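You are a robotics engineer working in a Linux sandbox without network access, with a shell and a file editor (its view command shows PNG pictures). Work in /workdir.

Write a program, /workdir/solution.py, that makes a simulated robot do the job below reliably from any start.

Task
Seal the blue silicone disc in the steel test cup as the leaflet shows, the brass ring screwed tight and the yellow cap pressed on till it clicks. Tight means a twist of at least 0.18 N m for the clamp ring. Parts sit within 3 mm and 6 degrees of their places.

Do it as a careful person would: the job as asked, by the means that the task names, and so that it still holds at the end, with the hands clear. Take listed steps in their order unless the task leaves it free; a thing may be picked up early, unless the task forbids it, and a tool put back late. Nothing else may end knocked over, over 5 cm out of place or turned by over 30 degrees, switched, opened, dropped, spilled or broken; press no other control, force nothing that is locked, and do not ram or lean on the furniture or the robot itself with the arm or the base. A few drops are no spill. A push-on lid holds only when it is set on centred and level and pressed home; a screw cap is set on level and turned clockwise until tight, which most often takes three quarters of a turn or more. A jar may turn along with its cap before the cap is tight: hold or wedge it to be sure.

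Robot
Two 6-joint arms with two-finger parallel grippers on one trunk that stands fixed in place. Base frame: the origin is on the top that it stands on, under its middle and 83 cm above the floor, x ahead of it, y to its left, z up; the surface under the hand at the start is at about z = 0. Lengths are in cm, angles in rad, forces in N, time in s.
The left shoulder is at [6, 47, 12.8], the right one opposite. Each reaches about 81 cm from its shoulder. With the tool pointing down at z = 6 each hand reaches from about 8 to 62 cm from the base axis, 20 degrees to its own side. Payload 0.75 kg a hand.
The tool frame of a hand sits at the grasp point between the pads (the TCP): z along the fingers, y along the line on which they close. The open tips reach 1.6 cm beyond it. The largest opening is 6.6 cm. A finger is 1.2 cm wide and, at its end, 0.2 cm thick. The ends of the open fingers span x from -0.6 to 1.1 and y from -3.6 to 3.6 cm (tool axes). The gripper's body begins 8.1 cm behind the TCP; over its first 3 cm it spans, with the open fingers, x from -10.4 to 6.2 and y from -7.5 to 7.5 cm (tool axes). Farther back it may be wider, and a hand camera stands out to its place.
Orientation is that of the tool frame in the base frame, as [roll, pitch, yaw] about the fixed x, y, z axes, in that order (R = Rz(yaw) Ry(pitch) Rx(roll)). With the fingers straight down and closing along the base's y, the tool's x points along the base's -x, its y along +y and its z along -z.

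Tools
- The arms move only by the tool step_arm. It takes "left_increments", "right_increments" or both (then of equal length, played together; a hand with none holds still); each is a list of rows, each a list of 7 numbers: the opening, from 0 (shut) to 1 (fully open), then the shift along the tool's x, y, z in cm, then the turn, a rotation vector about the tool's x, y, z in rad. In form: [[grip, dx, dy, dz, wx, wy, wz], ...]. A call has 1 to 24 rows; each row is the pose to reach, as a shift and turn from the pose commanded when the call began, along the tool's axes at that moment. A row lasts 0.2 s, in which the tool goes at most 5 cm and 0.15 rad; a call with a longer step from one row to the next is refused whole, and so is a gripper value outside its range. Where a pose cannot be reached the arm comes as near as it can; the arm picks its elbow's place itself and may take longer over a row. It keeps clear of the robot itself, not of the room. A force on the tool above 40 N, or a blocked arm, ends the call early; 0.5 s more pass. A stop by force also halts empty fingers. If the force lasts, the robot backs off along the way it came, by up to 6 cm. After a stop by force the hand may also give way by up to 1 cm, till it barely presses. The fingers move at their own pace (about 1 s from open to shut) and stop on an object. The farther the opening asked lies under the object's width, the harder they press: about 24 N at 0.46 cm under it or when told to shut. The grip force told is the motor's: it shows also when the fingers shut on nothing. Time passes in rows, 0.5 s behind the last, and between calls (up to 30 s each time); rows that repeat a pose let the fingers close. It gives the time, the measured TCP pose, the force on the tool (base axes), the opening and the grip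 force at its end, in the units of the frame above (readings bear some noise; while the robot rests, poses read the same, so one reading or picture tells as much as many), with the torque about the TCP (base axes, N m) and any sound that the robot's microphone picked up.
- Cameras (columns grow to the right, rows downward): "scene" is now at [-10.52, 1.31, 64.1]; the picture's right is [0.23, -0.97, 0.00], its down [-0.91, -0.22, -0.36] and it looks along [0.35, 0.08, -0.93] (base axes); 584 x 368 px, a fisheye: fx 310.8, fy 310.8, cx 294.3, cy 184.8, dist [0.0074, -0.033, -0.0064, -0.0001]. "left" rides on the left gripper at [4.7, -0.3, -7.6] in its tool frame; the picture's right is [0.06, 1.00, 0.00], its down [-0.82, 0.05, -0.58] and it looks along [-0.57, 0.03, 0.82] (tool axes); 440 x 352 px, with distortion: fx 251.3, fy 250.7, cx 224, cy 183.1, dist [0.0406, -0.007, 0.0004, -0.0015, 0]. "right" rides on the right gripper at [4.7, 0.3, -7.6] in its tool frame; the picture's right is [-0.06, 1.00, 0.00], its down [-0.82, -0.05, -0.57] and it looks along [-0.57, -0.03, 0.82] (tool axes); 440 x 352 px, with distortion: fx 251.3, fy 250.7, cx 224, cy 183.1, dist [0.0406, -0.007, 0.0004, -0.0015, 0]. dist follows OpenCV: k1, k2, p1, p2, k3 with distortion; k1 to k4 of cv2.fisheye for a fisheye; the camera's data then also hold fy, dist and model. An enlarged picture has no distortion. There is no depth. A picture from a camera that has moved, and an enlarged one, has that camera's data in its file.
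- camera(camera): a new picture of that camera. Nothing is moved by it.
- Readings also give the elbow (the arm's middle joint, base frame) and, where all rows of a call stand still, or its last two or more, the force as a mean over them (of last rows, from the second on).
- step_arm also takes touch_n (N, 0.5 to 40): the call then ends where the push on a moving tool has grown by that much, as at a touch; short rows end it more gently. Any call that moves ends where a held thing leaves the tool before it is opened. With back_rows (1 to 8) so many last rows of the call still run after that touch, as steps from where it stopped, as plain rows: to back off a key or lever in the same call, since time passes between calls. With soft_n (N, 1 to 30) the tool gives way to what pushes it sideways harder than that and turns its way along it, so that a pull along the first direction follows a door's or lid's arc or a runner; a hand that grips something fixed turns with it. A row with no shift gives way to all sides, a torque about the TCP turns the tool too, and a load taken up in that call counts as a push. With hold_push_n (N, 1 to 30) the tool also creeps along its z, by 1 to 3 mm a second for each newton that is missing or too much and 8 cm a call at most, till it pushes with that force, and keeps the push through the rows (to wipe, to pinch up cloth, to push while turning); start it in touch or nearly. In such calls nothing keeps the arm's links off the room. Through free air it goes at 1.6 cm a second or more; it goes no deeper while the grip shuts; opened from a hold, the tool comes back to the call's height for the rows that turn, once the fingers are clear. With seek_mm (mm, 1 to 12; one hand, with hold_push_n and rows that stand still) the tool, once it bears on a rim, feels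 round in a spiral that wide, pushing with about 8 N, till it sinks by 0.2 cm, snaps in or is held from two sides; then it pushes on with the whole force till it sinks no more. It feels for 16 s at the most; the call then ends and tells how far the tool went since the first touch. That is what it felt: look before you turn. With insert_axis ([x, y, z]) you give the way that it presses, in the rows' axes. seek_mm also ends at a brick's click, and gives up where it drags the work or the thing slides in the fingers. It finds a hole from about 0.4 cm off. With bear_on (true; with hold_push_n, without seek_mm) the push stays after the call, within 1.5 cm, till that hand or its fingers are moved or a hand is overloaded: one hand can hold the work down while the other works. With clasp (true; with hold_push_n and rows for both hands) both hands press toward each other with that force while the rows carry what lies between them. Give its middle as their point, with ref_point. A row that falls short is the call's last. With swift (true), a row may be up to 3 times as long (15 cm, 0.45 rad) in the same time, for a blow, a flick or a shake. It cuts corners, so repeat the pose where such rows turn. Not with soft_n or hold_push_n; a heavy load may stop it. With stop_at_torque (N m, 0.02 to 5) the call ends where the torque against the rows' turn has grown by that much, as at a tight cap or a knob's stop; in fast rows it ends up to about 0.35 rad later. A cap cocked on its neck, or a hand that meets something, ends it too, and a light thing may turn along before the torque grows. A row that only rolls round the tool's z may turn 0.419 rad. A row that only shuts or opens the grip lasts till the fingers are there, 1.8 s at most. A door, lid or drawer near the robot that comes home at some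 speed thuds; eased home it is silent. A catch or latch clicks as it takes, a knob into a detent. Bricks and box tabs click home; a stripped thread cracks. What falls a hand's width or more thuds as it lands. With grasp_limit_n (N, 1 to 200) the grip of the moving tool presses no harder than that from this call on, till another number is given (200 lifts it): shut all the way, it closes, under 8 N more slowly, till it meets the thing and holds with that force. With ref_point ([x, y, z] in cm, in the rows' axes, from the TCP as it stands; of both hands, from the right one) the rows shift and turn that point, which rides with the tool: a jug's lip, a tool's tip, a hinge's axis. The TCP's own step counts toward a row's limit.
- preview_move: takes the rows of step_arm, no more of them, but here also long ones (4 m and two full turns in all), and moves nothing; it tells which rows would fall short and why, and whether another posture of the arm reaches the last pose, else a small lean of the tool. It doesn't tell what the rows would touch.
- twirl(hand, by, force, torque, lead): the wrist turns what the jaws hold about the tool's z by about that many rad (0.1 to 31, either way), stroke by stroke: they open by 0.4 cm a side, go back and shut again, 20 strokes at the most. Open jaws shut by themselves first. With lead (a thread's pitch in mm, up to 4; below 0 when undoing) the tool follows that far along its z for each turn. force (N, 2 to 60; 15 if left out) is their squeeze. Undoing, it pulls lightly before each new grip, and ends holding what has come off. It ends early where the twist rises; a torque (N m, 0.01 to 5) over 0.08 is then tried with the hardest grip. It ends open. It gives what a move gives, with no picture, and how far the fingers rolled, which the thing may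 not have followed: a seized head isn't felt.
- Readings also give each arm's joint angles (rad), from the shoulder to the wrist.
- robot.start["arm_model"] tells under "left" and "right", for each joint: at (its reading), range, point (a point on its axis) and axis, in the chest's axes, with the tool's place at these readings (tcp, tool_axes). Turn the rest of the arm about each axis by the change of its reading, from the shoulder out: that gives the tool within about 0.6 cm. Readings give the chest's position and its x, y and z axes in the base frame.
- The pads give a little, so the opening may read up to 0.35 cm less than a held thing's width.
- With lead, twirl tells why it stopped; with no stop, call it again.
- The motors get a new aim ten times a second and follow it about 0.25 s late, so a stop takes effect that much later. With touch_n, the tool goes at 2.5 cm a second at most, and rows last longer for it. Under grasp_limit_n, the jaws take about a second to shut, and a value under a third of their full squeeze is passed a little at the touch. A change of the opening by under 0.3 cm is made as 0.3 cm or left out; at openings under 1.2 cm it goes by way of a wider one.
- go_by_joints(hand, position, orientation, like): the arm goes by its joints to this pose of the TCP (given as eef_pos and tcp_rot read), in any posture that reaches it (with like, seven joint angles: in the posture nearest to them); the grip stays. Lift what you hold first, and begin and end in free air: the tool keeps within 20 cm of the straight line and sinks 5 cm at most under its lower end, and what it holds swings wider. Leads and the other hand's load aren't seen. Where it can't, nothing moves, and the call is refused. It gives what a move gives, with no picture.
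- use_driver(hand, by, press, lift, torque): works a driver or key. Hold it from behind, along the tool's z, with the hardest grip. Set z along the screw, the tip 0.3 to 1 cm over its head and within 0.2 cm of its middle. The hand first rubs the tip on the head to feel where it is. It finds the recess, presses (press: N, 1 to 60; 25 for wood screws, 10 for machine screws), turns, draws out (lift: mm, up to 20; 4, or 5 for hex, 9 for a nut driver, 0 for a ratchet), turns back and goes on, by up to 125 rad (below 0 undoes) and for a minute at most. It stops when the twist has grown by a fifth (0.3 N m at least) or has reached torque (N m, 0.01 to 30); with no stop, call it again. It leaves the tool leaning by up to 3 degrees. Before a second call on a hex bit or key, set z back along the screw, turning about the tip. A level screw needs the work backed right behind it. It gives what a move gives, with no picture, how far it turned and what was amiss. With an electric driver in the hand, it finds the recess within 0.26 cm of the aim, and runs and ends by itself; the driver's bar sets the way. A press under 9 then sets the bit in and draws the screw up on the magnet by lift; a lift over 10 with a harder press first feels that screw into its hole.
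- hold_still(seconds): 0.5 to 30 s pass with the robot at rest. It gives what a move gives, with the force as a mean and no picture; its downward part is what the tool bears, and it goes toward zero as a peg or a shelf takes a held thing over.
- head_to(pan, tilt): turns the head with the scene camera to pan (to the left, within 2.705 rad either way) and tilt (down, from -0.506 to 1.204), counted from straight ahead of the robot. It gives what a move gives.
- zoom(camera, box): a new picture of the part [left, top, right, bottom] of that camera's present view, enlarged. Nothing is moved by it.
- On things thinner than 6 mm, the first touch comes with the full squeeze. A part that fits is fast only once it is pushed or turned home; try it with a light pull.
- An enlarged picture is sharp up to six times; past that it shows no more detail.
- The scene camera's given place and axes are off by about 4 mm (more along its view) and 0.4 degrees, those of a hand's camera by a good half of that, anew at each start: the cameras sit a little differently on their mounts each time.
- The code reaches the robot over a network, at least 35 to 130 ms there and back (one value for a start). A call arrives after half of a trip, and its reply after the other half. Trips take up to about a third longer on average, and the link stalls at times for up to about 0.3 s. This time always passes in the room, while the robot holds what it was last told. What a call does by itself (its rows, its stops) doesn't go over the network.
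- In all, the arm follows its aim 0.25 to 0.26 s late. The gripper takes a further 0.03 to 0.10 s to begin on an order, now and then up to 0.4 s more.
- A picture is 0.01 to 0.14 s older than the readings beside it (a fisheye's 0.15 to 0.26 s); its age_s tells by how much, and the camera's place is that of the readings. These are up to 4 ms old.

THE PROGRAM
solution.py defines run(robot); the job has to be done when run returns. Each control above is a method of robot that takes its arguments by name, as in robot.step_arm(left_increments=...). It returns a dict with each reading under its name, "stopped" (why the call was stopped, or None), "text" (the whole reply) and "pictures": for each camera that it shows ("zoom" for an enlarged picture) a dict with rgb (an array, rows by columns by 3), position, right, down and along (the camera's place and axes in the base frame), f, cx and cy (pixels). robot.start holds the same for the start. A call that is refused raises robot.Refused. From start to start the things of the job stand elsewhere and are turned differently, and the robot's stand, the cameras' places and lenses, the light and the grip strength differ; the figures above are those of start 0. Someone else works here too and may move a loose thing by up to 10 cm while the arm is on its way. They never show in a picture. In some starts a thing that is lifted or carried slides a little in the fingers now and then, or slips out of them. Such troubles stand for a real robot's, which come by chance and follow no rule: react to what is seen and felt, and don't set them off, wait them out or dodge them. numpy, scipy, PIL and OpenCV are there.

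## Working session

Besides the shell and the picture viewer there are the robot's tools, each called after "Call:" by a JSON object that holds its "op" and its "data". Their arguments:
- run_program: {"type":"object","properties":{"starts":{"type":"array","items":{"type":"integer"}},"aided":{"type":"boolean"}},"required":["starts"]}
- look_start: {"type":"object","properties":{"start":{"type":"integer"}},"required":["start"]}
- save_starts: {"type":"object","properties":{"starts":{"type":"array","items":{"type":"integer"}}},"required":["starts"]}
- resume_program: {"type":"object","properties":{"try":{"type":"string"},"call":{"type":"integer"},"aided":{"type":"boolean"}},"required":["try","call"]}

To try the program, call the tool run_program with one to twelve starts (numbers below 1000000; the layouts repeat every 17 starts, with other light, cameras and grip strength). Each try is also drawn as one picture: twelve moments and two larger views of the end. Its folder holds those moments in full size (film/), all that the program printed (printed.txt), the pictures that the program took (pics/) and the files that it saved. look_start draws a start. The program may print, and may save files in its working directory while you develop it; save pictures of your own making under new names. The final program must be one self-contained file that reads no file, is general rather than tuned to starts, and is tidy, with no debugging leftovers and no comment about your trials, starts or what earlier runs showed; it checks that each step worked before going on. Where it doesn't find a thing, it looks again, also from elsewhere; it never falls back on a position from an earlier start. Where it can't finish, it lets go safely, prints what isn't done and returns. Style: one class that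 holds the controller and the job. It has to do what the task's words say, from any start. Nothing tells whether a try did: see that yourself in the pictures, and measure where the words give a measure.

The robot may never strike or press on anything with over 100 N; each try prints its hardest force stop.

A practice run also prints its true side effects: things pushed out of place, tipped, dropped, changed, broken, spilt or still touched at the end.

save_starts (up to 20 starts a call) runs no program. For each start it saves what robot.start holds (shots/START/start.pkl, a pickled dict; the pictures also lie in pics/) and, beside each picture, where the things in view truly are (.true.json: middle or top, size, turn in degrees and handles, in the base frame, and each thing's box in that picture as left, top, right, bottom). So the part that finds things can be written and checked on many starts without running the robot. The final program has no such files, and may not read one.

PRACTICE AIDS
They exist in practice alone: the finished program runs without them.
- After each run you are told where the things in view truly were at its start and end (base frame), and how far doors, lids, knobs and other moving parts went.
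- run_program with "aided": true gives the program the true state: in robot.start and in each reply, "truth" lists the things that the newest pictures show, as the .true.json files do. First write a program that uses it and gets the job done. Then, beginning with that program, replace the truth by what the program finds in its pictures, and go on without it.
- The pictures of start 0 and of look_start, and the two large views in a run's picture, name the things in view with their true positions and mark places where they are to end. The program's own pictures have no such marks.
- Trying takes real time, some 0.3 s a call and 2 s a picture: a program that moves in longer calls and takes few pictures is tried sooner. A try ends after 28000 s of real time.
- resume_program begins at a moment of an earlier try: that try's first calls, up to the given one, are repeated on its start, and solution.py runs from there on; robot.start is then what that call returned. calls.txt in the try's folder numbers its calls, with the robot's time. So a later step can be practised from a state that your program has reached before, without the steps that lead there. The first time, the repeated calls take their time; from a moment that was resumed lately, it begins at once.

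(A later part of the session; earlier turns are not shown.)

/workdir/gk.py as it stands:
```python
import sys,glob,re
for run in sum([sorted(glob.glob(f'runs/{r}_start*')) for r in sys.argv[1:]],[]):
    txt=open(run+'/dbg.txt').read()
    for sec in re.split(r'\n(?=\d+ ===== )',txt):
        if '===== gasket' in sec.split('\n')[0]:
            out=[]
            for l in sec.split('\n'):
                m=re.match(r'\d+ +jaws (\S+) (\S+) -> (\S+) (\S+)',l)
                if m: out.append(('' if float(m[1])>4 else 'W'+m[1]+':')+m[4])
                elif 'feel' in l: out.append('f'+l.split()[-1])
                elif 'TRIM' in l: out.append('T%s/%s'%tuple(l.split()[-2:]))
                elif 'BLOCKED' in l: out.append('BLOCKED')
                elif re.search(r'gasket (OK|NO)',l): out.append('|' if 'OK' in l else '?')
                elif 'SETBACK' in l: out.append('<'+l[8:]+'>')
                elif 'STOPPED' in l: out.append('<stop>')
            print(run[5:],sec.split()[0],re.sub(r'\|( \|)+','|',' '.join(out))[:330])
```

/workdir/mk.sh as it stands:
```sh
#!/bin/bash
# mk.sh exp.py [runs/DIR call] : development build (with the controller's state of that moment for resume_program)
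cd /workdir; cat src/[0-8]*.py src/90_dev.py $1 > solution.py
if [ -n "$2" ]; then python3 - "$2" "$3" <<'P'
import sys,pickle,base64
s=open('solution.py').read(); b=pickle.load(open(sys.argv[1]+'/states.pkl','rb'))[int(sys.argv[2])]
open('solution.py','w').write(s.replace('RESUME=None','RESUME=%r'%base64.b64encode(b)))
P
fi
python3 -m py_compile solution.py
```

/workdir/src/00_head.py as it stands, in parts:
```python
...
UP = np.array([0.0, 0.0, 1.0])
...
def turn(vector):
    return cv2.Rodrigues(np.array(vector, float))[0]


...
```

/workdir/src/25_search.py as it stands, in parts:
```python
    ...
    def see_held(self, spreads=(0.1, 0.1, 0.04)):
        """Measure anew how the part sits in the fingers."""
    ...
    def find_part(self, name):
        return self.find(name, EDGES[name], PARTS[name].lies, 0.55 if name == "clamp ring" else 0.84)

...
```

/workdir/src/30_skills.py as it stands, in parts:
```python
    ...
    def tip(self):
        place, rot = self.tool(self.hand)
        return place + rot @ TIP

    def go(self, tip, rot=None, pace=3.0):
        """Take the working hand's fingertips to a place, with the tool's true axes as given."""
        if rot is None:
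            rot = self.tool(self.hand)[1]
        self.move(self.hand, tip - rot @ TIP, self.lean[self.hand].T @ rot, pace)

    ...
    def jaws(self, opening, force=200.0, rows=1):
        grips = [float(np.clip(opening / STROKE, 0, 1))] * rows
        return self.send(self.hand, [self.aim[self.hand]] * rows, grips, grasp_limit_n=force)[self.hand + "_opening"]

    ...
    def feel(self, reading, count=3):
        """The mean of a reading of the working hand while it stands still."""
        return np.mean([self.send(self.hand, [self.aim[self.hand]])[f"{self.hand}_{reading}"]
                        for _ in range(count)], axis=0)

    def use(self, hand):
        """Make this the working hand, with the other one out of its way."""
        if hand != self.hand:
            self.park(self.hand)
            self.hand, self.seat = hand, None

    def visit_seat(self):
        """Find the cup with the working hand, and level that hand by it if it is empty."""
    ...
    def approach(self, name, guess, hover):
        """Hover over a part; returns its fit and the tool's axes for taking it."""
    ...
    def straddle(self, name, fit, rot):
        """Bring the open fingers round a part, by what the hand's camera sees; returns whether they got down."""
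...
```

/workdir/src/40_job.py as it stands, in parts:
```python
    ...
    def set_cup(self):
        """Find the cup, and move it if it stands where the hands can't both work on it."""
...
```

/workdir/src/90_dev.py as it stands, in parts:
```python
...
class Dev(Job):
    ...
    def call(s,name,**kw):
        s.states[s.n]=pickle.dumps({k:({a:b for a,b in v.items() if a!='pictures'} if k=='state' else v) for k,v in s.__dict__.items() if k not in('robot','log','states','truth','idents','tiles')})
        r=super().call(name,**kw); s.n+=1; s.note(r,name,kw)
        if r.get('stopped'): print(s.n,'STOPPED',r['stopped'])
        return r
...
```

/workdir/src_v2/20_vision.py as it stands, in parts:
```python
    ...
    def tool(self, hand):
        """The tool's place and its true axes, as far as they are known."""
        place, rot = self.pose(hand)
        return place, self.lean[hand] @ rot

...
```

Call:
{"op": "run_program", "data": {"starts": [35,39,42,43,46,48,49,50], "aided": true}}

```text
start 35: the program ran to its end; ended at 1061 s after 836 calls; force stops 0; side effects: none; picture: runs/051_start35/film.png
truly, at the start (base frame, cm): test cup middle [22.9, -5.2, 2.2], turned -177.0 degrees; desiccant capsule middle [30.1, 24.3, 1.8], turned -97.0 degrees; flat gasket middle [22.6, 25.2, 1.7], turned -97.0 degrees; silicone disc middle [21.6, 17.3, 1.7], turned -97.0 degrees; flat gasket middle [29.1, 16.4, 1.7], turned -97.0 degrees; slip ring middle [21.5, -15.6, 2.0], turned -97.0 degrees; clamp ring middle [27.8, -20.3, 2.0], turned -98.0 degrees; dust cap middle [14.8, -29.0, 1.0], turned -149.0 degrees; parts board middle [24.0, -19.9, 0.9], turned -97.0 degrees; parts board middle [25.1, 20.9, 0.9], turned -97.0 degrees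; table sign middle [54.0, 28.0, 5.5], turned -174.0 degrees; leaflet middle [67.3, -6.1, 13.3], turned -102.0 degrees; sealed pad case middle [32.2, -42.5, 1.6], turned -86.0 degrees; parts board middle [27.0, -42.5, 0.4], turned -90.0 degrees; sealed button tin middle [23.5, -42.5, 1.7], turned -97.0 degrees; wiring chart middle [65.0, 42.7, 17.6], turned 180.0 degrees
truly, at the end (base frame, cm): test cup middle [22.9, -5.2, 2.2], turned -177.0 degrees; desiccant capsule middle [23.0, -5.1, 2.0], turned -111.0 degrees; flat gasket middle [22.9, -5.2, 3.8], turned -103.0 degrees; silicone disc middle [22.9, -5.2, 3.6], turned -99.0 degrees; flat gasket middle [22.8, -5.2, 3.4], turned -88.0 degrees; slip ring middle [21.5, -15.6, 2.0], turned -97.0 degrees; clamp ring middle [27.8, -20.3, 2.0], turned -98.0 degrees; dust cap middle [14.8, -29.0, 1.0], turned -149.0 degrees; parts board middle [24.0, -19.9, 0.9], turned -97.0 degrees; sealed button tin middle [23.5, -42.5, 1.7], turned -97.0 degrees; parts board middle [27.0, -42.5, 0.4], turned -90.0 degrees; sealed pad case middle [32.2, -42.5, 1.6], turned -86.0 degrees; parts board middle [25.1, 21.1, 0.9], turned -96.0 degrees; sixth island drawer middle [8.2, -16.0, -17.1], slid to 0.0 (shut 0.0, open 36.0); leaflet middle [67.3, -6.1, 13.3], turned -102.0 degrees
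truly, parts that move: sixth island drawer slides from 0 (shut) to 360 (open) mm: 0 at the start, 0 to 0 on the way, 0 at the end

start 39: the program ran to its end; ended at 356 s after 242 calls; force stops 0; side effects: none; picture: runs/051_start39/film.png
truly, at the start (base frame, cm): test cup middle [17.4, 2.8, 2.2], turned -23.0 degrees; desiccant capsule middle [28.4, 25.8, 1.8], turned -78.0 degrees; flat gasket middle [21.1, 24.3, 1.7], turned -78.0 degrees; silicone disc middle [22.8, 16.4, 1.7], turned -78.0 degrees; flat gasket middle [30.1, 18.0, 1.7], turned -78.0 degrees; slip ring middle [22.8, -13.9, 2.0], turned -123.0 degrees; clamp ring middle [29.5, -29.3, 1.6], turned 22.0 degrees; dust cap middle [13.7, -24.9, 1.1], turned 28.0 degrees; parts board middle [23.1, -18.9, 0.9], turned -123.0 degrees; parts board middle [24.9, 21.0, 0.9], turned -78.0 degrees; table sign middle [54.0, 28.0, 5.5], turned -174.0 degrees; sealed pad case middle [32.2, -42.5, 1.6], turned -86.0 degrees; parts board middle [27.0, -42.5, 0.4], turned -90.0 degrees; sealed button tin middle [23.5, -42.5, 1.7], turned -97.0 degrees
truly, at the end (base frame, cm): test cup middle [17.4, 2.8, 2.2], turned -23.0 degrees; desiccant capsule middle [17.5, 2.9, 2.0], turned -88.0 degrees; flat gasket middle [17.4, 2.8, 3.8], turned -70.0 degrees; silicone disc middle [17.5, 2.8, 3.6], turned -84.0 degrees; flat gasket middle [17.5, 2.8, 3.4], turned -71.0 degrees; slip ring middle [22.8, -13.9, 2.0], turned -123.0 degrees; clamp ring middle [29.5, -29.3, 1.6], turned 22.0 degrees; dust cap middle [13.7, -24.9, 1.1], turned 28.0 degrees; parts board middle [24.9, 21.0, 0.9], turned -78.0 degrees; parts board middle [23.1, -18.9, 0.9], turned -123.0 degrees; sealed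 button tin middle [23.5, -42.5, 1.7], turned -97.0 degrees; parts board middle [27.0, -42.5, 0.4], turned -90.0 degrees; sealed pad case middle [32.2, -42.5, 1.6], turned -86.0 degrees; sixth island drawer middle [8.2, -16.0, -17.1], slid to 0.0 (shut 0.0, open 36.0); table sign middle [54.0, 28.0, 5.5], turned -174.0 degrees
truly, parts that move: sixth island drawer slides from 0 (shut) to 360 (open) mm: 0 at the start, 0 to 0 on the way, 0 at the end

start 42: the program ran to its end; ended at 597 s after 418 calls; force stops 0; side effects: none; picture: runs/051_start42/film.png
truly, at the start (base frame, cm): test cup middle [21.3, 4.2, 2.2], turned -59.0 degrees; desiccant capsule middle [28.5, 26.5, 1.8], turned -82.0 degrees; flat gasket middle [21.1, 25.4, 1.7], turned -82.0 degrees; silicone disc middle [22.2, 17.5, 1.7], turned -82.0 degrees; flat gasket middle [29.7, 18.6, 1.7], turned -82.0 degrees; slip ring middle [18.6, -16.2, 2.0], turned -113.0 degrees; clamp ring middle [40.5, -21.3, 1.2], turned 25.0 degrees; dust cap middle [25.9, -7.1, 0.6], turned 59.0 degrees; parts board middle [24.6, 21.9, 0.9], turned -82.0 degrees; table sign middle [54.0, 28.0, 5.5], turned -174.0 degrees; parts board middle [19.9, -21.1, 0.9], turned -113.0 degrees; wiring chart middle [65.0, 42.7, 17.6], turned 180.0 degrees; rubber strip middle [35.0, 60.0, 1.9], turned 180.0 degrees; parts board middle [35.0, 60.5, 0.8], turned 180.0 degrees; strip fixture middle [54.0, 58.8, 3.7], turned 180.0 degrees
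truly, at the end (base frame, cm): test cup middle [21.3, 4.2, 2.2], turned -59.0 degrees; desiccant capsule middle [21.4, 4.2, 2.0], turned -85.0 degrees; flat gasket middle [21.3, 4.1, 3.8], turned -24.0 degrees; silicone disc middle [21.3, 4.2, 3.6], turned -81.0 degrees; flat gasket middle [21.3, 4.2, 3.4], turned -89.0 degrees; slip ring middle [18.6, -16.2, 2.0], turned -113.0 degrees; clamp ring middle [40.5, -21.3, 1.2], turned 25.0 degrees; dust cap middle [25.9, -7.1, 0.6], turned 59.0 degrees; parts board middle [24.6, 22.0, 0.9], turned -82.0 degrees; sealed button tin middle [23.5, -42.5, 1.7], turned -97.0 degrees; parts board middle [27.0, -42.5, 0.4], turned -90.0 degrees; sealed pad case middle [32.2, -42.5, 1.6], turned -86.0 degrees; parts board middle [19.9, -21.1, 0.9], turned -113.0 degrees; sixth island drawer middle [8.2, -16.0, -17.1], slid to 0.0 (shut 0.0, open 36.0); table sign middle [54.0, 28.0, 5.5], turned -174.0 degrees
truly, parts that move: sixth island drawer slides from 0 (shut) to 360 (open) mm: 0 at the start, 0 to 0 on the way, 0 at the end

start 43: the program ran to its end; ended at 607 s after 465 calls; force stops 0; side effects: none; picture: runs/051_start43/film.png
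truly, at the start (base frame, cm): test cup middle [17.8, 4.2, 2.2], turned -4.0 degrees; desiccant capsule middle [28.6, 27.6, 1.8], turned -74.0 degrees; flat gasket middle [21.4, 25.5, 1.7], turned -74.0 degrees; silicone disc middle [23.6, 17.8, 1.7], turned -74.0 degrees; flat gasket middle [30.8, 19.9, 1.7], turned -74.0 degrees; slip ring middle [22.6, -14.4, 2.0], turned -90.0 degrees; clamp ring middle [31.3, -31.3, 1.2], turned 92.0 degrees; dust cap middle [16.4, -26.5, 1.1], turned 0.0 degrees; parts board middle [25.4, 22.5, 0.9], turned -74.0 degrees; parts board middle [25.6, -18.4, 0.9], turned -90.0 degrees; table sign middle [54.0, 28.0, 5.5], turned -174.0 degrees; wiring chart middle [65.8, 42.3, 17.6], turned -179.0 degrees; sealed pad case middle [32.2, -42.5, 1.6], turned -86.0 degrees; sealed button tin middle [23.5, -42.5, 1.7], turned -97.0 degrees; rubber strip middle [35.0, 60.0, 1.9], turned 180.0 degrees; parts board middle [27.0, -42.5, 0.4], turned -90.0 degrees
truly, at the end (base frame, cm): test cup middle [17.8, 4.2, 2.2], turned -4.0 degrees; desiccant capsule middle [17.9, 4.1, 2.0], turned -68.0 degrees; flat gasket middle [17.8, 4.2, 3.8], turned -82.0 degrees; silicone disc middle [17.8, 4.2, 3.6], turned -75.0 degrees; flat gasket middle [17.7, 4.2, 3.4], turned -66.0 degrees; slip ring middle [22.6, -14.4, 2.0], turned -90.0 degrees; clamp ring middle [31.3, -31.3, 1.2], turned 92.0 degrees; dust cap middle [16.4, -26.5, 1.1], turned 0.0 degrees; parts board middle [25.4, 22.4, 0.9], turned -74.0 degrees; sealed button tin middle [23.5, -42.5, 1.7], turned -97.0 degrees; parts board middle [25.6, -18.4, 0.9], turned -90.0 degrees; parts board middle [27.0, -42.5, 0.4], turned -90.0 degrees; sealed pad case middle [32.2, -42.5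, 1.6], turned -86.0 degrees; sixth island drawer middle [8.2, -16.0, -17.1], slid to 0.0 (shut 0.0, open 36.0); table sign middle [54.0, 28.0, 5.5], turned -174.0 degrees
truly, parts that move: sixth island drawer slides from 0 (shut) to 360 (open) mm: 0 at the start, 0 to 0 on the way, 0 at the end

start 46: the program ran to its end; ended at 257 s after 199 calls; force stops 0; side effects: none; picture: runs/051_start46/film.png
truly, at the start (base frame, cm): test cup middle [26.6, -2.7, 2.2], turned -9.0 degrees; desiccant capsule middle [30.9, 19.7, 1.8], turned -89.0 degrees; flat gasket middle [23.4, 19.7, 1.7], turned -89.0 degrees; silicone disc middle [23.4, 11.7, 1.7], turned -89.0 degrees; flat gasket middle [30.9, 11.7, 1.7], turned -89.0 degrees; slip ring middle [18.1, -16.6, 2.0], turned -106.0 degrees; clamp ring middle [27.9, -27.3, 1.8], turned -119.0 degrees; dust cap middle [18.7, -3.8, 0.6], turned -39.0 degrees; parts board middle [26.4, 15.7, 0.9], turned -89.0 degrees; parts board middle [19.9, -21.3, 0.9], turned -106.0 degrees; table sign middle [54.0, 28.0, 5.5], turned -174.0 degrees; sealed pad case middle [32.2, -42.5, 1.6], turned -86.0 degrees; sealed button tin middle [23.5, -42.5, 1.7], turned -97.0 degrees; parts board middle [27.0, -42.5, 0.4], turned -90.0 degrees; leaflet middle [70.4, -1.5, 13.3], turned -92.0 degrees; wiring chart middle [65.0, 42.7, 17.6], turned 180.0 degrees
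truly, at the end (base frame, cm): test cup middle [26.6, -2.7, 2.2], turned -9.0 degrees; desiccant capsule middle [26.6, -2.6, 2.0], turned -96.0 degrees; flat gasket middle [26.6, -2.7, 3.8], turned -88.0 degrees; silicone disc middle [26.6, -2.7, 3.6], turned -91.0 degrees; flat gasket middle [26.6, -2.8, 3.4], turned -86.0 degrees; slip ring middle [18.1, -16.6, 2.0], turned -106.0 degrees; clamp ring middle [27.9, -27.3, 1.8], turned -119.0 degrees; dust cap middle [18.7, -3.8, 0.6], turned -39.0 degrees; parts board middle [26.4, 15.7, 0.9], turned -90.0 degrees; parts board middle [19.9, -21.3, 0.9], turned -106.0 degrees; sealed button tin middle [23.5, -42.5, 1.7], turned -97.0 degrees; parts board middle [27.0, -42.5, 0.4], turned -90.0 degrees; sealed pad case middle [32.2, -42.5, 1.6], turned -86.0 degrees; table sign middle [54.0, 28.0, 5.5], turned -174.0 degrees; leaflet middle [70.4, -1.5, 13.3], turned -92.0 degrees
truly, parts that move: sixth island drawer slides from 0 (shut) to 360 (open) mm: 0 at the start, 0 to 0 on the way, 0 at the end

start 48: the program ran to its end; ended at 360 s after 245 calls; force stops 0; side effects: none; picture: runs/051_start48/film.png
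truly, at the start (base frame, cm): test cup middle [9.0, 6.2, 2.2], turned 96.0 degrees; desiccant capsule middle [27.3, 28.1, 1.8], turned -76.0 degrees; flat gasket middle [20.0, 26.2, 1.7], turned -76.0 degrees; silicone disc middle [22.0, 18.5, 1.7], turned -76.0 degrees; flat gasket middle [29.2, 20.3, 1.7], turned -76.0 degrees; slip ring middle [18.8, -15.4, 2.0], turned -79.0 degrees; clamp ring middle [32.4, -19.9, 1.8], turned 57.0 degrees; dust cap middle [21.8, -4.4, 0.6], turned -175.0 degrees; parts board middle [23.9, 23.1, 0.9], turned -76.0 degrees; parts board middle [22.5, -18.7, 0.9], turned -79.0 degrees; table sign middle [54.0, 28.0, 5.5], turned -174.0 degrees; wiring chart middle [65.0, 42.7, 17.6], turned 180.0 degrees; leaflet middle [72.8, -9.5, 13.3], turned -102.0 degrees; rubber strip middle [35.0, 60.0, 1.9], turned 180.0 degrees; parts board middle [35.0, 60.5, 0.8], turned 180.0 degrees; sealed pad case middle [32.2, -42.5, 1.6], turned -86.0 degrees
truly, at the end (base frame, cm): test cup middle [30.8, 0.4, 2.2], turned 97.0 degrees; desiccant capsule middle [30.9, 0.3, 2.0], turned -88.0 degrees; flat gasket middle [30.8, 0.4, 3.8], turned -75.0 degrees; silicone disc middle [30.9, 0.4, 3.6], turned -77.0 degrees; flat gasket middle [30.8, 0.4, 3.4], turned -76.0 degrees; slip ring middle [18.8, -15.4, 2.0], turned -79.0 degrees; clamp ring middle [32.4, -19.9, 1.8], turned 57.0 degrees; dust cap middle [21.8, -4.4, 0.6], turned -175.0 degrees; parts board middle [22.5, -18.7, 0.9], turned -79.0 degrees; sealed button tin middle [23.5, -42.5, 1.7], turned -97.0 degrees; parts board middle [23.9, 23.1, 0.9], turned -76.0 degrees; parts board middle [27.0, -42.5, 0.4], turned -90.0 degrees; sealed pad case middle [32.2, -42.5, 1.6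], turned -86.0 degrees; table sign middle [54.0, 28.0, 5.5], turned -174.0 degrees; sixth island drawer middle [8.2, -16.0, -17.1], slid to 0.0 (shut 0.0, open 36.0); leaflet middle [72.8, -9.5, 13.3], turned -102.0 degrees
truly, parts that move: sixth island drawer slides from 0 (shut) to 360 (open) mm: 0 at the start, 0 to 0 on the way, 0 at the end

start 49: the program ran to its end; ended at 449 s after 308 calls; force stops 0; side effects: none; picture: runs/051_start49/film.png
truly, at the start (base frame, cm): test cup middle [14.2, 6.0, 2.2], turned -95.0 degrees; desiccant capsule middle [29.1, 24.7, 1.8], turned -95.0 degrees; flat gasket middle [21.6, 25.3, 1.7], turned -95.0 degrees; silicone disc middle [20.9, 17.4, 1.7], turned -95.0 degrees; flat gasket middle [28.3, 16.7, 1.7], turned -95.0 degrees; slip ring middle [19.4, -14.6, 2.0], turned -84.0 degrees; clamp ring middle [39.8, -26.2, 1.2], turned 115.0 degrees; dust cap middle [8.4, -22.5, 0.6], turned 176.0 degrees; parts board middle [22.8, -18.3, 0.9], turned -84.0 degrees; parts board middle [24.2, 21.1, 0.9], turned -95.0 degrees; table sign middle [54.0, 28.0, 5.5], turned -174.0 degrees; leaflet middle [68.3, -11.6, 13.3], turned -94.0 degrees; wiring chart middle [65.0, 42.7, 17.6], turned 180.0 degrees; rubber strip middle [35.0, 60.0, 1.9], turned 180.0 degrees; parts board middle [35.0, 60.5, 0.8], turned 180.0 degrees; sealed pad case middle [32.2, -42.5, 1.6], turned -86.0 degrees
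truly, at the end (base frame, cm): test cup middle [17.7, -0.4, 2.2], turned -95.0 degrees; desiccant capsule middle [17.7, -0.4, 2.0], turned -97.0 degrees; flat gasket middle [17.7, -0.4, 3.8], turned -91.0 degrees; silicone disc middle [17.8, -0.4, 3.6], turned -95.0 degrees; flat gasket middle [17.7, -0.4, 3.4], turned -95.0 degrees; slip ring middle [19.4, -14.6, 2.0], turned -84.0 degrees; clamp ring middle [39.8, -26.2, 1.2], turned 115.0 degrees; dust cap middle [8.4, -22.5, 0.6], turned 176.0 degrees; parts board middle [22.8, -18.3, 0.9], turned -84.0 degrees; parts board middle [24.2, 21.1, 0.9], turned -95.0 degrees; sealed button tin middle [23.5, -42.5, 1.7], turned -97.0 degrees; parts board middle [27.0, -42.5, 0.4], turned -90.0 degrees; sealed pad case middle [32.2, -42.5, 1.6], turned -86.0 degrees; sixth island drawer middle [8.2, -16.0, -17.1], slid to 0.0 (shut 0.0, open 36.0)
truly, parts that move: sixth island drawer slides from 0 (shut) to 360 (open) mm: 0 at the start, 0 to 0 on the way, 0 at the end

start 50: the program ran to its end; ended at 261 s after 196 calls; force stops 0; side effects: none; picture: runs/051_start50/film.png
truly, at the start (base frame, cm): test cup middle [25.5, -4.1, 2.2], turned -111.0 degrees; desiccant capsule middle [29.1, 22.8, 1.8], turned -104.0 degrees; flat gasket middle [21.8, 24.6, 1.7], turned -104.0 degrees; silicone disc middle [19.8, 16.9, 1.7], turned -104.0 degrees; flat gasket middle [27.1, 15.0, 1.7], turned -104.0 degrees; slip ring middle [23.9, -15.6, 2.0], turned -101.0 degrees; clamp ring middle [40.7, -24.4, 1.2], turned -131.0 degrees; dust cap middle [15.0, 0.8, 0.6], turned -89.0 degrees; parts board middle [23.7, 20.0, 0.9], turned -104.0 degrees; table sign middle [54.0, 28.0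, 5.5], turned -174.0 degrees; parts board middle [26.1, -20.1, 0.9], turned -101.0 degrees; wiring chart middle [65.0, 42.7, 17.6], turned 180.0 degrees; sealed button tin middle [23.5, -42.5, 1.7], turned -97.0 degrees; sealed pad case middle [32.2, -42.5, 1.6], turned -86.0 degrees; leaflet middle [68.5, -3.6, 13.3], turned -98.0 degrees; parts board middle [27.0, -42.5, 0.4], turned -90.0 degrees
truly, at the end (base frame, cm): test cup middle [25.5, -4.1, 2.2], turned -111.0 degrees; silicone disc middle [25.5, -4.1, 3.6], turned -103.0 degrees; flat gasket middle [25.5, -4.1, 3.8], turned -95.0 degrees; slip ring middle [23.9, -15.6, 2.0], turned -101.0 degrees; clamp ring middle [40.7, -24.4, 1.2], turned -131.0 degrees; dust cap middle [15.0, 0.8, 0.6], turned -89.0 degrees; parts board middle [26.1, -20.1, 0.9], turned -101.0 degrees; sealed button tin middle [23.5, -42.5, 1.7], turned -97.0 degrees; parts board middle [23.7, 20.0, 0.9], turned -104.0 degrees; parts board middle [27.0, -42.5, 0.4], turned -90.0 degrees; sealed pad case middle [32.2, -42.5, 1.6], turned -86.0 degrees; sixth island drawer middle [8.2, -16.0, -17.1], slid to 0.0 (shut 0.0, open 36.0); leaflet middle [68.5, -3.6, 13.3], turned -98.0 degrees; table sign middle [54.0, 28.0, 5.5], turned -174.0 degrees
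truly, parts that move: sixth island drawer slides from 0 (shut) to 360 (open) mm: 0 at the start, 0 to 0 on the way, 0 at the end
```

```bash
cd /workdir; python3 gk.py 051
```

```text
051_start35 40 T4.16/1 | 0.0 0.1 | 0.1 0.3 f0.10 0.0 | 0.0 0.1 | 0.0 0.5 f0.20 0.1 | 0.0 0.1 | 0.4 f0.00 0.1 0.1 <the gasket can't be held lightly enough> T4.17/3 | 0.1 0.1 | 0.4 f0.17 0.1 0.1 | 0.2 f0.07 0.1 0.5 f0.13 0.0 | 0.4 f0.17 0.0 0.1 | 0.9 f0.13 0.0 0.1 | 0.1 0.0 <the gasket can't be held lightly enough> T4.175/8 | 1.4 f1.30 0.1 0.0 |
051_start35 636 T4.175/8 | 0.2 f0.23 0.1 0.1 | 0.2 f0.07 0.1 0.0 | 0.1 0.0 | 0.1 0.0 | 0.1 0.0 | 0.1 0.0 <the gasket can't be held lightly enough> T4.15/8 | 0.0 0.3 f0.40 | f0.53 | <the gasket is not in the fingers> |
051_start39 37 T4.16/8 | 0.9 f0.30 0.3 f0.23 0.0 0.1 | 0.9 f0.73 | f0.63 |
051_start39 176 T4.175/7 | 0.5 f0.57 | f0.57 |
051_start42 34 T4.16/1 | 0.1 0.0 | 0.2 f0.07 0.1 0.0 | 0.9 f0.53 | f0.90 |
051_start42 119 T4.175/6 | 0.0 0.2 f0.27 0.1 | 0.0 0.1 | 0.0 0.1 | 0.0 0.1 | 0.0 0.0 | 0.0 0.1 <the gasket can't be held lightly enough> T4.15/7 | 1.0 f1.03 0.4 f0.30 0.1 0.0 | 0.1 0.1 | 0.6 f0.57 | f0.60 ? | f0.07 <the gasket is not in the fingers> ? ? T4.17/1 ? | 0.0 0.0 | 0.1 0.0 | BLOCKED W1.6:0.0 W0.0:0.0 ? ? f0.07 W1.6:0.0 T4.16/2 ? | W1.
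051_start43 35 T4.16/1 | 0.1 0.2 f0.03 0.1 | 0.7 f0.83 | f0.80 |
051_start43 119 T4.175/8 | 1.6 f0.87 | T4.15/2 | 1.1 f1.33 0.6 f0.07 0.0 0.1 | 0.1 0.0 | 0.1 0.0 | 0.1 0.0 | 0.0 0.0 | 0.4 f0.20 1.1 f1.13 0.1 0.0 <the gasket can't be held lightly enough> T4.17/7 | 1.2 f1.27 0.2 f0.30 0.1 0.1 | 0.0 0.0 | 0.1 0.1 | 0.1 0.1 | 0.1 0.1 | 0.0 0.0 <the gasket can't be held lightly enough> T4.16/4 | 0.6 f0.53 | f0.40
051_start46 38 T4.16/2 | 0.9 f0.27 0.6 f0.20 0.1 0.1 | 0.1 0.1 | 0.0 0.2 f0.00 0.1 | 0.2 f0.47 | f0.33 |
051_start46 157 T4.175/2 | 1.2 f0.93 | f0.70 |
051_start48 67 T4.17/8 | 0.8 f0.40 | f0.37 |
051_start48 188 T4.15/2 | 0.5 f0.57 | f0.60 |
051_start49 74 T4.17/8 | 0.3 f0.57 | f0.50 |
051_start49 180 T4.15/8 | 1.6 f1.20 0.3 f0.43 | f0.10 T4.17/3 | 0.1 0.0 | 0.6 f0.50 | f0.30 |
051_start50 36 T4.16/3 | 0.0 0.0 | 1.0 f0.97 | f0.63 | f0.13 <the gasket is not in the fingers> |
051_start50 148 T4.175/2 | 0.7 f0.53 | f0.87 |
```

```bash
cd /workdir; grep -h "jaws 4.1 1.0 -> .* [23][0-9]\.[0-9]$" runs/04[68]*/dbg.txt | head -5; ls -tr *.py | tr '\n' ' '; for r in 022 023 024 025 026 027 028; do echo "## $r"; for d in runs/${r}*; do tail -n 22 $d/solution.py | cut -c1-200; break; done; done | head -120
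```

```text
126  jaws 4.1 1.0 -> 4.07 20.8
138  jaws 4.1 1.0 -> 4.07 20.4
201  jaws 4.1 1.0 -> 4.03 30.8
191  jaws 4.1 1.0 -> 4.06 30.7
67  jaws 4.1 1.0 -> 4.06 30.2
tab.py mont.py e1.py kin.py e2.py base.py a1.py e3.py vis.py e4.py e5.py e6.py e7.py s1.py s2.py f1.py t1.py s3.py t2.py p2.py n1.py n2.py p4.py p3.py p5.py p1.py p6.py p7.py k1.py q2.py q3.py q1.py q4.py s4.py d1.py d2.py d3.py off.py none.py d4.py g1.py g2.py offl.py h1.py ed.py sl.py sl2.py h2.py tw.py c1.py tk.py g3.py r1.py x2.py x.py gk.py r2.py solution.py ## 022
    j.move('right',[22,-36,25],DOWN); j.move('left',[22,34,25],DOWN)
    T=j.call('camera',camera='scene')['truth']
    top=lambda n,k=0:[np.r_[t['centre'][:2],t['foot_top_z'][1]] for t in T if t['name']==n][k]
    h='left'; cup=top('desiccant capsule')
    j.go(h,cup+4*UP)
    v,f=j.see(h,'capsule',cup,UP,(.8,.4,.05)); j.level(h,v,f); off=f.centre-cup
    def series(tag,n=10):
        out=['%.2f/%.1f'%(j.state['left_opening'],j.state['left_finger_force'])]
        for _ in range(n):
            r=j.call('head_to',pan=0,tilt=1.2); out.append('%.2f/%.1f'%(j.state['left_opening'],j.state['left_finger_force']))
        print(tag,'%.1f'%j.state['time'],*out)
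    for name,full,k in(('gasket','flat gasket',0),('disc','silicone disc',0)):
        g=top(full,k)+off; depth=.4
        j.grip[h]=.8; j.go(h,g+2*UP); v,f=j.see(h,name,g,UP,(.5,.3,.015))
        goal=f.centre-depth*UP
        j.go(h,goal,pace=.7); v,f=j.see(h,name,f.centre,UP,(.2,.1,.015)); goal=f.centre-depth*UP; j.settle(h,goal,.05,.06)
        for w,force in((0,1),(0,1),(4.1,200),(4.0,200),(0,5),(0,200),(4.1,1),(0,1)):
            j.jaws(h,w,force,6); series(f'{name} w{w} f{force}')
            r=j.call('camera',camera='left'); print('   ',[(t['centre'],t['yaw']) for t in r['truth'] if t['name']==full])
            j.jaws(h,5,200)
        j.go(h,g+4*UP)
    j.save()
## 023
        goal=f.centre-depth*UP
        j.go(h,goal,pace=.7); v,f=j.see(h,name,f.centre,UP,(.2,.1,.015)); c=f.centre
        for depth in (.85,.75,.65,.55,.45,.37,.3,.23,.16,.1,.05):
            j.settle(h,c-depth*UP,.1,.04,5)
            j.jaws(h,4.0,200,4); F=[j.state['left_finger_force']]
            for _ in range(2): j.send(h,[j.aim[h]]); F.append(j.state['left_finger_force'])
            print(name,'rel',c-j.tip(h),j.state['left_opening'],'%.1f'%np.mean(F))
            j.jaws(h,5,200,2)
        v,f=j.see(h,name,c,UP,(.2,.1,.015)); c=f.centre
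        j.settle(h,c-.45*UP,.06,.06); j.jaws(h,4.0,200,4); p,R=j.tool(h); t0=j.tip(h)
        j.held[h]=SimpleNamespace(name=name,centre=R.T@(f.centre-p)*[1,0,1],normal=R.T@f.normal)
        j.see_held(h)
        if name=='gasket':
            for dx in(.3,.6,0):
                j.nudge(h,t0+[dx,0,0]-j.tip(h)); print('drag',j.tip(h)-t0,j.state['left_opening'],j.state['left_finger_force']); j.see_held(h)
                r=j.call('camera',camera='left'); print('   ',[(t['name'][:5],t['centre'],t['yaw']) for t in r['truth']])
        else:
            for dz in(1,1,.1):
                j.nudge(h,t0+[0,0,dz]-j.tip(h)); j.call('hold_still',seconds=4); print('lift',j.tip(h)-t0,j.state['left_opening'],j.state['left_finger_force']); j.see_held(h)
        j.jaws(h,5,200,2); j.held[h]=None
        j.go(h,g+4*UP)
    j.save()
## 024
    top=lambda n,k=0:[np.r_[t['centre'][:2],t['foot_top_z'][1]] for t in T if t['name']==n][k]
    h='left'; cup=top('desiccant capsule')
    j.go(h,cup+4*UP)
    v,f=j.see(h,'capsule',cup,UP,(.8,.4,.05)); j.level(h,v,f); off=f.centre-cup
    name='gasket'
    trials=[(0,0,0,0,3),(4,0,0,0,3),(-4,0,0,0,3),(0,20,0,0,3),(0,-20,0,0,3),(0,0,0,.45,3),(0,0,0,-.45,3),(0,0,6,0,3),(0,0,12,0,3),(0,0,0,0,200),(0,0,0,0,12),(0,0,0,0,1),(8,0,0,0,3),(0,0,0,.6,3),(0,0,0
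    for k,(roll,pitch,yaw,dx,force) in enumerate(trials):
        g0=top('flat gasket',k//8); g=g0+off; depth=.62
        Rt=turn(np.radians([0,0,yaw]))@turn(np.radians([roll,pitch,0]))@DOWN
        j.grip[h]=.8; j.go(h,g+1.5*UP,Rt); v,f=j.see(h,name,g,UP,(.5,.3,.03))
        if f.quality<.6: print('skip'); continue
        if pitch: depth=.55
        j.go(h,f.centre-depth*UP+[dx,0,0],Rt,pace=.7); v,f=j.see(h,name,f.centre,UP,(.2,.1,.03)); j.settle(h,f.centre-depth*UP+[dx,0,0],.07,.07,7)
        j.jaws(h,0,force,8); p,R=j.tool(h); t0=j.tip(h)
        j.held[h]=SimpleNamespace(name=name,centre=R.T@(f.centre-p)*[1,0,1],normal=R.T@f.normal)
        yw=lambda r:[t['yaw'] for t in r['truth'] if t['name']=='flat gasket' and np.hypot(*(t['centre'][:2]-g0[:2]))<2]
        s0=(j.state['left_opening'],j.state['left_finger_force'],yw(j.state)); j.see_held(h); c0=j.held[h].centre
        j.nudge(h,np.array([0,0,.42])); up=j.tip(h)-t0; j.send(h,[j.aim[h]]*5); j.see_held(h,(.15,.2,.04)); j.send(h,[j.aim[h]])
        print('TRIAL',(roll,pitch,yaw,dx,force),'at',c0-TIP,'up',up,'slip',j.held[h].centre-c0,s0,(j.state['left_opening'],j.state['left_finger_force'],yw(j.state)))
        j.settle(h,t0+.15*UP,.07,.15,4)
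        j.jaws(h,5.4,force); j.held[h]=None; j.go(h,t0+2.5*UP,Rt)
    j.save()
## 025
    st=lambda:'%.2f/%.1f'%(j.state['left_opening'],j.state['left_finger_force'])
    out=[]
    for w in np.arange(4.05,4.26,.02):
        j.jaws(h,4.9,200,1); j.jaws(h,w,200,1); out.append('%.2f:'%w+st())
    print('FREE',*out)
    j.go(h,cup+4*UP)
    v,f=j.see(h,'capsule',cup,UP,(.8,.4,.05)); j.level(h,v,f); off=f.centre-cup
    name='gasket'; g=top('flat gasket',0)+off; depth=.5
    j.grip[h]=.8; j.go(h,g+2*UP); v,f=j.see(h,name,g,UP,(.5,.3,.015))
    j.go(h,f.centre-depth*UP,pace=.7); v,f=j.see(h,name,f.centre,UP,(.2,.1,.015)); j.settle(h,f.centre-depth*UP,.06,.1)
    def more(n=2):
        o=[st()]
        for _ in range(n): j.send(h,[j.aim[h]]); o.append(st())
        return o
    for w0 in np.arange(4.5,4.75,.025):
        j.jaws(h,5.2,200,1); j.jaws(h,w0,200,1); s=st(); j.jaws(h,0,1,4); print('FROM %.3f'%w0,s,*more())
    for w in np.arange(4.08,4.23,.015):
        j.jaws(h,4.8,200,1); j.jaws(h,w,1,4); print('TO %.3f'%w,*more())
    for w in np.arange(4.12,4.23,.015):
        j.jaws(h,4.8,200,1); j.jaws(h,w,200,2); s=st(); j.jaws(h,0,1,4); print('TO+SHUT %.3f'%w,s,*more())
    j.jaws(h,5.2,200,1); j.go(h,g+4*UP)
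    j.save()
## 026
    import io,contextlib
    rng=np.random.default_rng(int(robot.start['left_eef_pos'][0]*100))
    for k in range(30):
        mode='SPQ'[k%3]; want=[0,11.25][k//3%2]
        with contextlib.redirect_stdout(io.StringIO()):
            y0=gyaw(); yaw=(y0+want+11.25)%22.5-11.25
            rot=turn(UP*np.radians(yaw))@DOWN
            j.go(h,g-depth*UP,rot,pace=.7); v,f=j.see(h,name,g,UP,(.2,.1,.015)); g=f.centre
            if f.quality<.6: break
            j.settle(h,g-depth*UP,.07,.08)
            if mode=='S': j.jaws(h,4.58,200,1); j.jaws(h,0,1,4)
            if mode=='P': j.jaws(h,4.8,200,1); j.jaws(h,4.18,200,2)
            if mode=='Q': j.jaws(h,4.8,200,1); j.jaws(h,4.10,1,4)
            a=force(); v,f0=j.see(h,name,g,UP,(.2,.1,.015)); r0=rel(f0); z0=j.tip(h)[2]; y1=gyaw()
            j.go(h,j.tip(h)+.35*UP,rot,pace=.5); b=st(); dz=j.tip(h)[2]-z0
            v,f1=j.see(h,name,f0.centre+dz/2*UP,UP,(.2,.15,.03)); r1=rel(f1)
            j.call('hold_still',seconds=6); c=force(2)
            v,f2=j.see(h,name,f1.centre,UP,(.2,.15,.03)); r2=rel(f2); y2=gyaw()
            j.go(h,j.tip(h)-dz*UP,rot,pace=.5); j.jaws(h,5.2,200,2)
        print(k,mode,'rel %4.1f'%want,'dyaw %d %d'%(y1-y0,y2-y0),a,b,c,'d0 %.2f lift %.2f slip %.2f %.2f'%(-r0[2],dz,r1[2]-r0[2],r2[2]-r0[2]),'q %.2f %.2f'%(f1.quality,f2.quality),'tilt',np.degrees(f2
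    j.jaws(h,5.2,200,1); j.go(h,g+4*UP)
    j.save()
## 027
        print(s.n,f'{s.state["time"]:.0f}s',name,'in tool-TIP',R.T@(fit.centre-p)-TIP,'tilt',np.degrees(fit.normal[:2]),'q %.2f seen %.2f'%(fit.quality,fit.seen),'at',fit.centre)
        im=np.clip(view.rgb,0,255).astype(np.uint8); im[view.free==0]=im[view.free==0]*0.8+[0,30,0]
        P,_=s.rims(EDGES[name],view,fit.centre,fit.normal,48)
        for u,w in project(view,fit.centre+P@tilt_to(fit.normal).T): cv2.circle(im,(int(round(u)),int(round(w))),0,(255,0,0),-1)
```

```bash
cd /workdir && for d in runs/026*; do echo $d; grep -E "^[0-9]+ [SPQ] " $d/printed.txt | cut -c1-125 | sort -k2,2 -k4,4n | head -32; done | head -66; grep TRIAL runs/024*/printed.txt | cut -c1-200
```

```text
runs/026_start12
1 P rel  0.0 dyaw -1 -1 4.19/0.6 4.19/0.6 4.19/0.6 d0 0.62 lift 0.36 slip 0.00 -0.00 q 0.79 0.83 tilt [0. 1.] 
13 P rel  0.0 dyaw 0 0 4.19/0.6 4.19/0.7 4.19/0.8 d0 0.62 lift 0.39 slip -0.01 -0.01 q 0.86 0.82 tilt [0. 1.] 
7 P rel  0.0 dyaw 1 1 4.19/0.9 4.19/1.2 4.19/1.3 d0 0.58 lift 0.32 slip 0.33 0.34 q 0.88 0.84 tilt [1. 1.] 
10 P rel 11.2 dyaw 0 0 4.22/0.1 4.22/0.0 4.22/0.1 d0 0.55 lift 0.32 slip 0.32 0.36 q 0.80 0.86 tilt [0. 1.] 
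4 P rel 11.2 dyaw 1 1 4.16/0.2 4.16/0.2 4.16/0.3 d0 0.63 lift 0.32 slip 0.01 -0.00 q 0.89 0.81 tilt [0. 1.] 
2 Q rel  0.0 dyaw 0 -1 4.16/3.0 4.10/0.6 4.16/2.5 d0 0.58 lift 0.47 slip 0.49 0.45 q 0.92 0.85 tilt [0. 2.] STOP
8 Q rel  0.0 dyaw 0 -1 4.16/2.6 4.13/1.8 4.16/2.9 d0 0.64 lift 0.30 slip 0.26 0.25 q 0.88 0.88 tilt [-1.  2.] STOP
11 Q rel 11.2 dyaw 1 2 4.13/0.5 4.13/0.1 4.13/0.6 d0 0.61 lift 0.42 slip 0.02 -0.01 q 0.77 0.79 tilt [1. 2.] 
5 Q rel 11.2 dyaw 0 0 4.13/2.7 4.06/0.4 4.06/0.5 d0 0.66 lift 0.43 slip 0.22 0.23 q 0.86 0.76 tilt [-1.  2.] STOP
0 S rel  0.0 dyaw -1 -2 4.16/3.6 4.13/3.3 4.16/3.2 d0 0.56 lift 0.45 slip 0.36 0.36 q 0.81 0.79 tilt [-0.  3.] 
12 S rel  0.0 dyaw 0 0 4.19/1.6 4.16/4.0 4.16/3.3 d0 0.62 lift 0.36 slip 0.37 0.38 q 0.81 0.84 tilt [0. 1.] 
6 S rel  0.0 dyaw 0 -2 4.19/1.5 4.13/3.5 4.16/3.5 d0 0.63 lift 0.41 slip 0.34 0.35 q 0.84 0.81 tilt [1. 2.] 
3 S rel 11.2 dyaw 0 -2 4.13/3.5 4.13/3.5 4.13/3.5 d0 0.63 lift 0.41 slip 0.30 0.30 q 0.82 0.79 tilt [1. 3.] 
9 S rel 11.2 dyaw 1 3 4.13/3.7 4.06/3.4 4.10/3.6 d0 0.57 lift 0.34 slip 0.21 0.23 q 0.86 0.87 tilt [-1.  3.] 
runs/026_start13
1 P rel  0.0 dyaw 0 0 4.19/0.6 4.19/1.0 4.19/0.7 d0 0.63 lift 0.52 slip 0.03 0.01 q 0.85 0.88 tilt [0. 1.] 
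7 P rel  0.0 dyaw 0 0 4.19/0.7 4.19/0.4 4.19/0.2 d0 0.55 lift 0.33 slip 0.01 -0.01 q 0.79 0.79 tilt [1. 0.] 
10 P rel 11.2 dyaw -1 -1 4.21/0.2 4.21/0.1 4.21/0.4 d0 0.66 lift 0.31 slip 0.30 0.31 q 0.87 0.87 tilt [-0. -0.] 
4 P rel 11.2 dyaw 2 -1 4.21/0.0 4.22/0.7 4.21/0.1 d0 0.60 lift 0.17 slip 0.05 0.21 q 0.73 0.93 tilt [1. 0.] 
2 Q rel  0.0 dyaw -1 -2 4.19/3.0 4.11/1.1 4.11/0.6 d0 0.57 lift 0.48 slip 0.24 0.23 q 0.86 0.86 tilt [-1.  2.] STOP
8 Q rel  0.0 dyaw 0 0 4.17/3.1 4.12/1.1 4.17/2.2 d0 0.61 lift 0.47 slip 0.29 0.42 q 0.89 0.80 tilt [ 1. -2.] 
11 Q rel 11.2 dyaw 0 0 4.13/1.0 4.13/1.1 4.13/1.1 d0 0.52 lift 0.48 slip 0.01 0.00 q 0.76 0.75 tilt [-0.  0.] STOP
5 Q rel 11.2 dyaw -1 -1 4.12/0.2 4.12/0.5 4.12/0.8 d0 0.53 lift 0.41 slip 0.02 -0.00 q 0.79 0.76 tilt [0. 0.] 
0 S rel  0.0 dyaw 0 -1 4.17/3.3 4.10/1.1 4.17/3.7 d0 0.60 lift 0.35 slip 0.41 0.33 q 0.83 0.72 tilt [1. 0.] 
6 S rel  0.0 dyaw 1 0 4.17/3.7 4.13/3.5 4.17/3.5 d0 0.58 lift 0.34 slip 0.37 0.39 q 0.79 0.79 tilt [ 0. -0.] 
3 S rel 11.2 dyaw 1 0 4.13/3.4 4.10/4.1 4.11/3.5 d0 0.53 lift 0.52 slip 0.46 0.47 q 0.85 0.75 tilt [1. 0.] 
9 S rel 11.2 dyaw 0 -1 4.12/3.4 4.00/15.1 4.11/3.8 d0 0.62 lift 0.25 slip 0.23 0.22 q 0.83 0.83 tilt [-0. -2.] 
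TRIAL (0, 0, 0, 0, 3) at [-0.08  0.01 -0.57] up [-0.12  0.11  0.33] slip [-0.08  0.01  0.27] (4.16, 5.2, [-90.0]) (4.13, 4.6, [-92.0])
TRIAL (4, 0, 0, 0, 3) at [ 0.06  0.02 -0.61] up [-0.06 -0.    0.42] slip [-0.21 -0.    0.34] (4.13, 3.4, [-91.0]) (4.06, 4.1, [-98.0])
TRIAL (-4, 0, 0, 0, 3) at [ 0.03  0.02 -0.58] up [-0.14 -0.01  0.4 ] slip [ 0.02 -0.01  0.32] (4.1, 3.9, [-97.0]) (4.1, 5.5, [-97.0])
TRIAL (0, 20, 0, 0, 3) at [ 0.1   0.01 -0.51] up [0.02 0.01 0.48] slip [-0.15  0.    0.42] (4.1, 3.9, [-98.0]) (4.1, 3.7, [-98.0])
TRIAL (0, -20, 0, 0, 3) at [-0.27  0.   -0.41] up [-0.01 -0.05  0.46] slip [0.26 0.01 0.24] (4.1, 4.1, [-97.0]) (4.1, 5.8, [-97.0])
TRIAL (0, 0, 0, 0.45, 3) at [ 0.33  0.02 -0.56] up [ 0.07 -0.14  0.4 ] slip [ 0.01 -0.    0.35] (4.1, 4.4, [-98.0]) (4.1, 3.7, [-98.0])
TRIAL (0, 0, 0, -0.45, 3) at [-0.39  0.02 -0.64] up [ 0.13 -0.07  0.47] slip [ 0.03 -0.    0.42] (4.1, 4.6, [-98.0]) (4.1, 4.9, [-97.0])
TRIAL (0, 0, 6, 0, 3) at [-0.02  0.02 -0.6 ] up [ 0.02 -0.12  0.56] slip [ 0.03 -0.01  0.47] (4.16, 2.3, [-98.0]) (4.13, 5.7, [-97.0])
TRIAL (0, 0, 12, 0, 3) at [-0.05  0.01 -0.57] up [-0.   -0.07  0.49] slip [-0.09 -0.    0.5 ] (4.16, 2.9, [-91.0]) (4.1, 5.6, [-85.0])
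TRIAL (0, 0, 0, 0, 200) at [ 0.02  0.   -0.63] up [-0.16  0.22  0.19] slip [-0.03  0.02  0.15] (4.06, 33.0, [-86.0]) (3.52, 32.0, [])
```

```bash
cd /workdir; cat > r3.py <<'E'
def main(j):
    global print
    h='left'; j.set_cup(); real=print
    place=j.find_part('gasket'); j.use('left'); j.visit_seat()
    def ff(): return j.state['left_finger_force']
    print=lambda *a,**k:None
    guess=place+j.offset[h]
    for k in range(15):
        sq=(0.1,0.2,0.3)[k%3]; yaw=(k*.147+.196)%.393-.196
        fit,rot=j.approach('gasket',guess,4.0 if k==0 else 1.5); guess=fit.centre; rot=rot@turn(yaw*UP)
        j.straddle('gasket',fit,rot); out=[]
        j.jaws(4.6); m=j.jaws(4.1,rows=2); out.append('%.2f/%.1f'%(m,ff()))
        j.jaws(m+.4); m=j.jaws(m-sq,rows=2); out.append('%.2f/%.1f'%(m,ff()))
        j.jaws(m+.4); m=j.jaws(m,rows=2); out.append('%.2f/%.1f f%.2f'%(m,ff(),j.feel('finger_force')))
        place,rot=j.tool(h); before=rot.T@(fit.centre-place)*[1,0,1]
        j.held=SimpleNamespace(name='gasket',centre=before,normal=rot.T@fit.normal,width=4.2,home=(j.tip(),rot)); z=j.tip()[2]
        j.go(j.tip()+.3*UP,rot,pace=.5); dz=j.tip()[2]-z
        j.call('hold_still',seconds=4)
        try: j.see_held((0.1,0.2,0.03)); s=j.held.centre[2]-before[2]
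        except RuntimeError: s=9
        real(k,sq,'%.0f'%np.degrees(yaw),*out,'lift %.2f slip %.2f f%.2f'%(dz,s,j.feel('finger_force')),[t['yaw'] for t in j.state['truth'] if 'gask' in t['name'] and np.hypot(*(t['centre']-j.tip())[:2])<3])
        j.held=None; j.jaws(5.3,rows=2); j.go(j.tip()+1.*UP,rot)
E
./mk.sh r3.py
```

```text
(no output)
```

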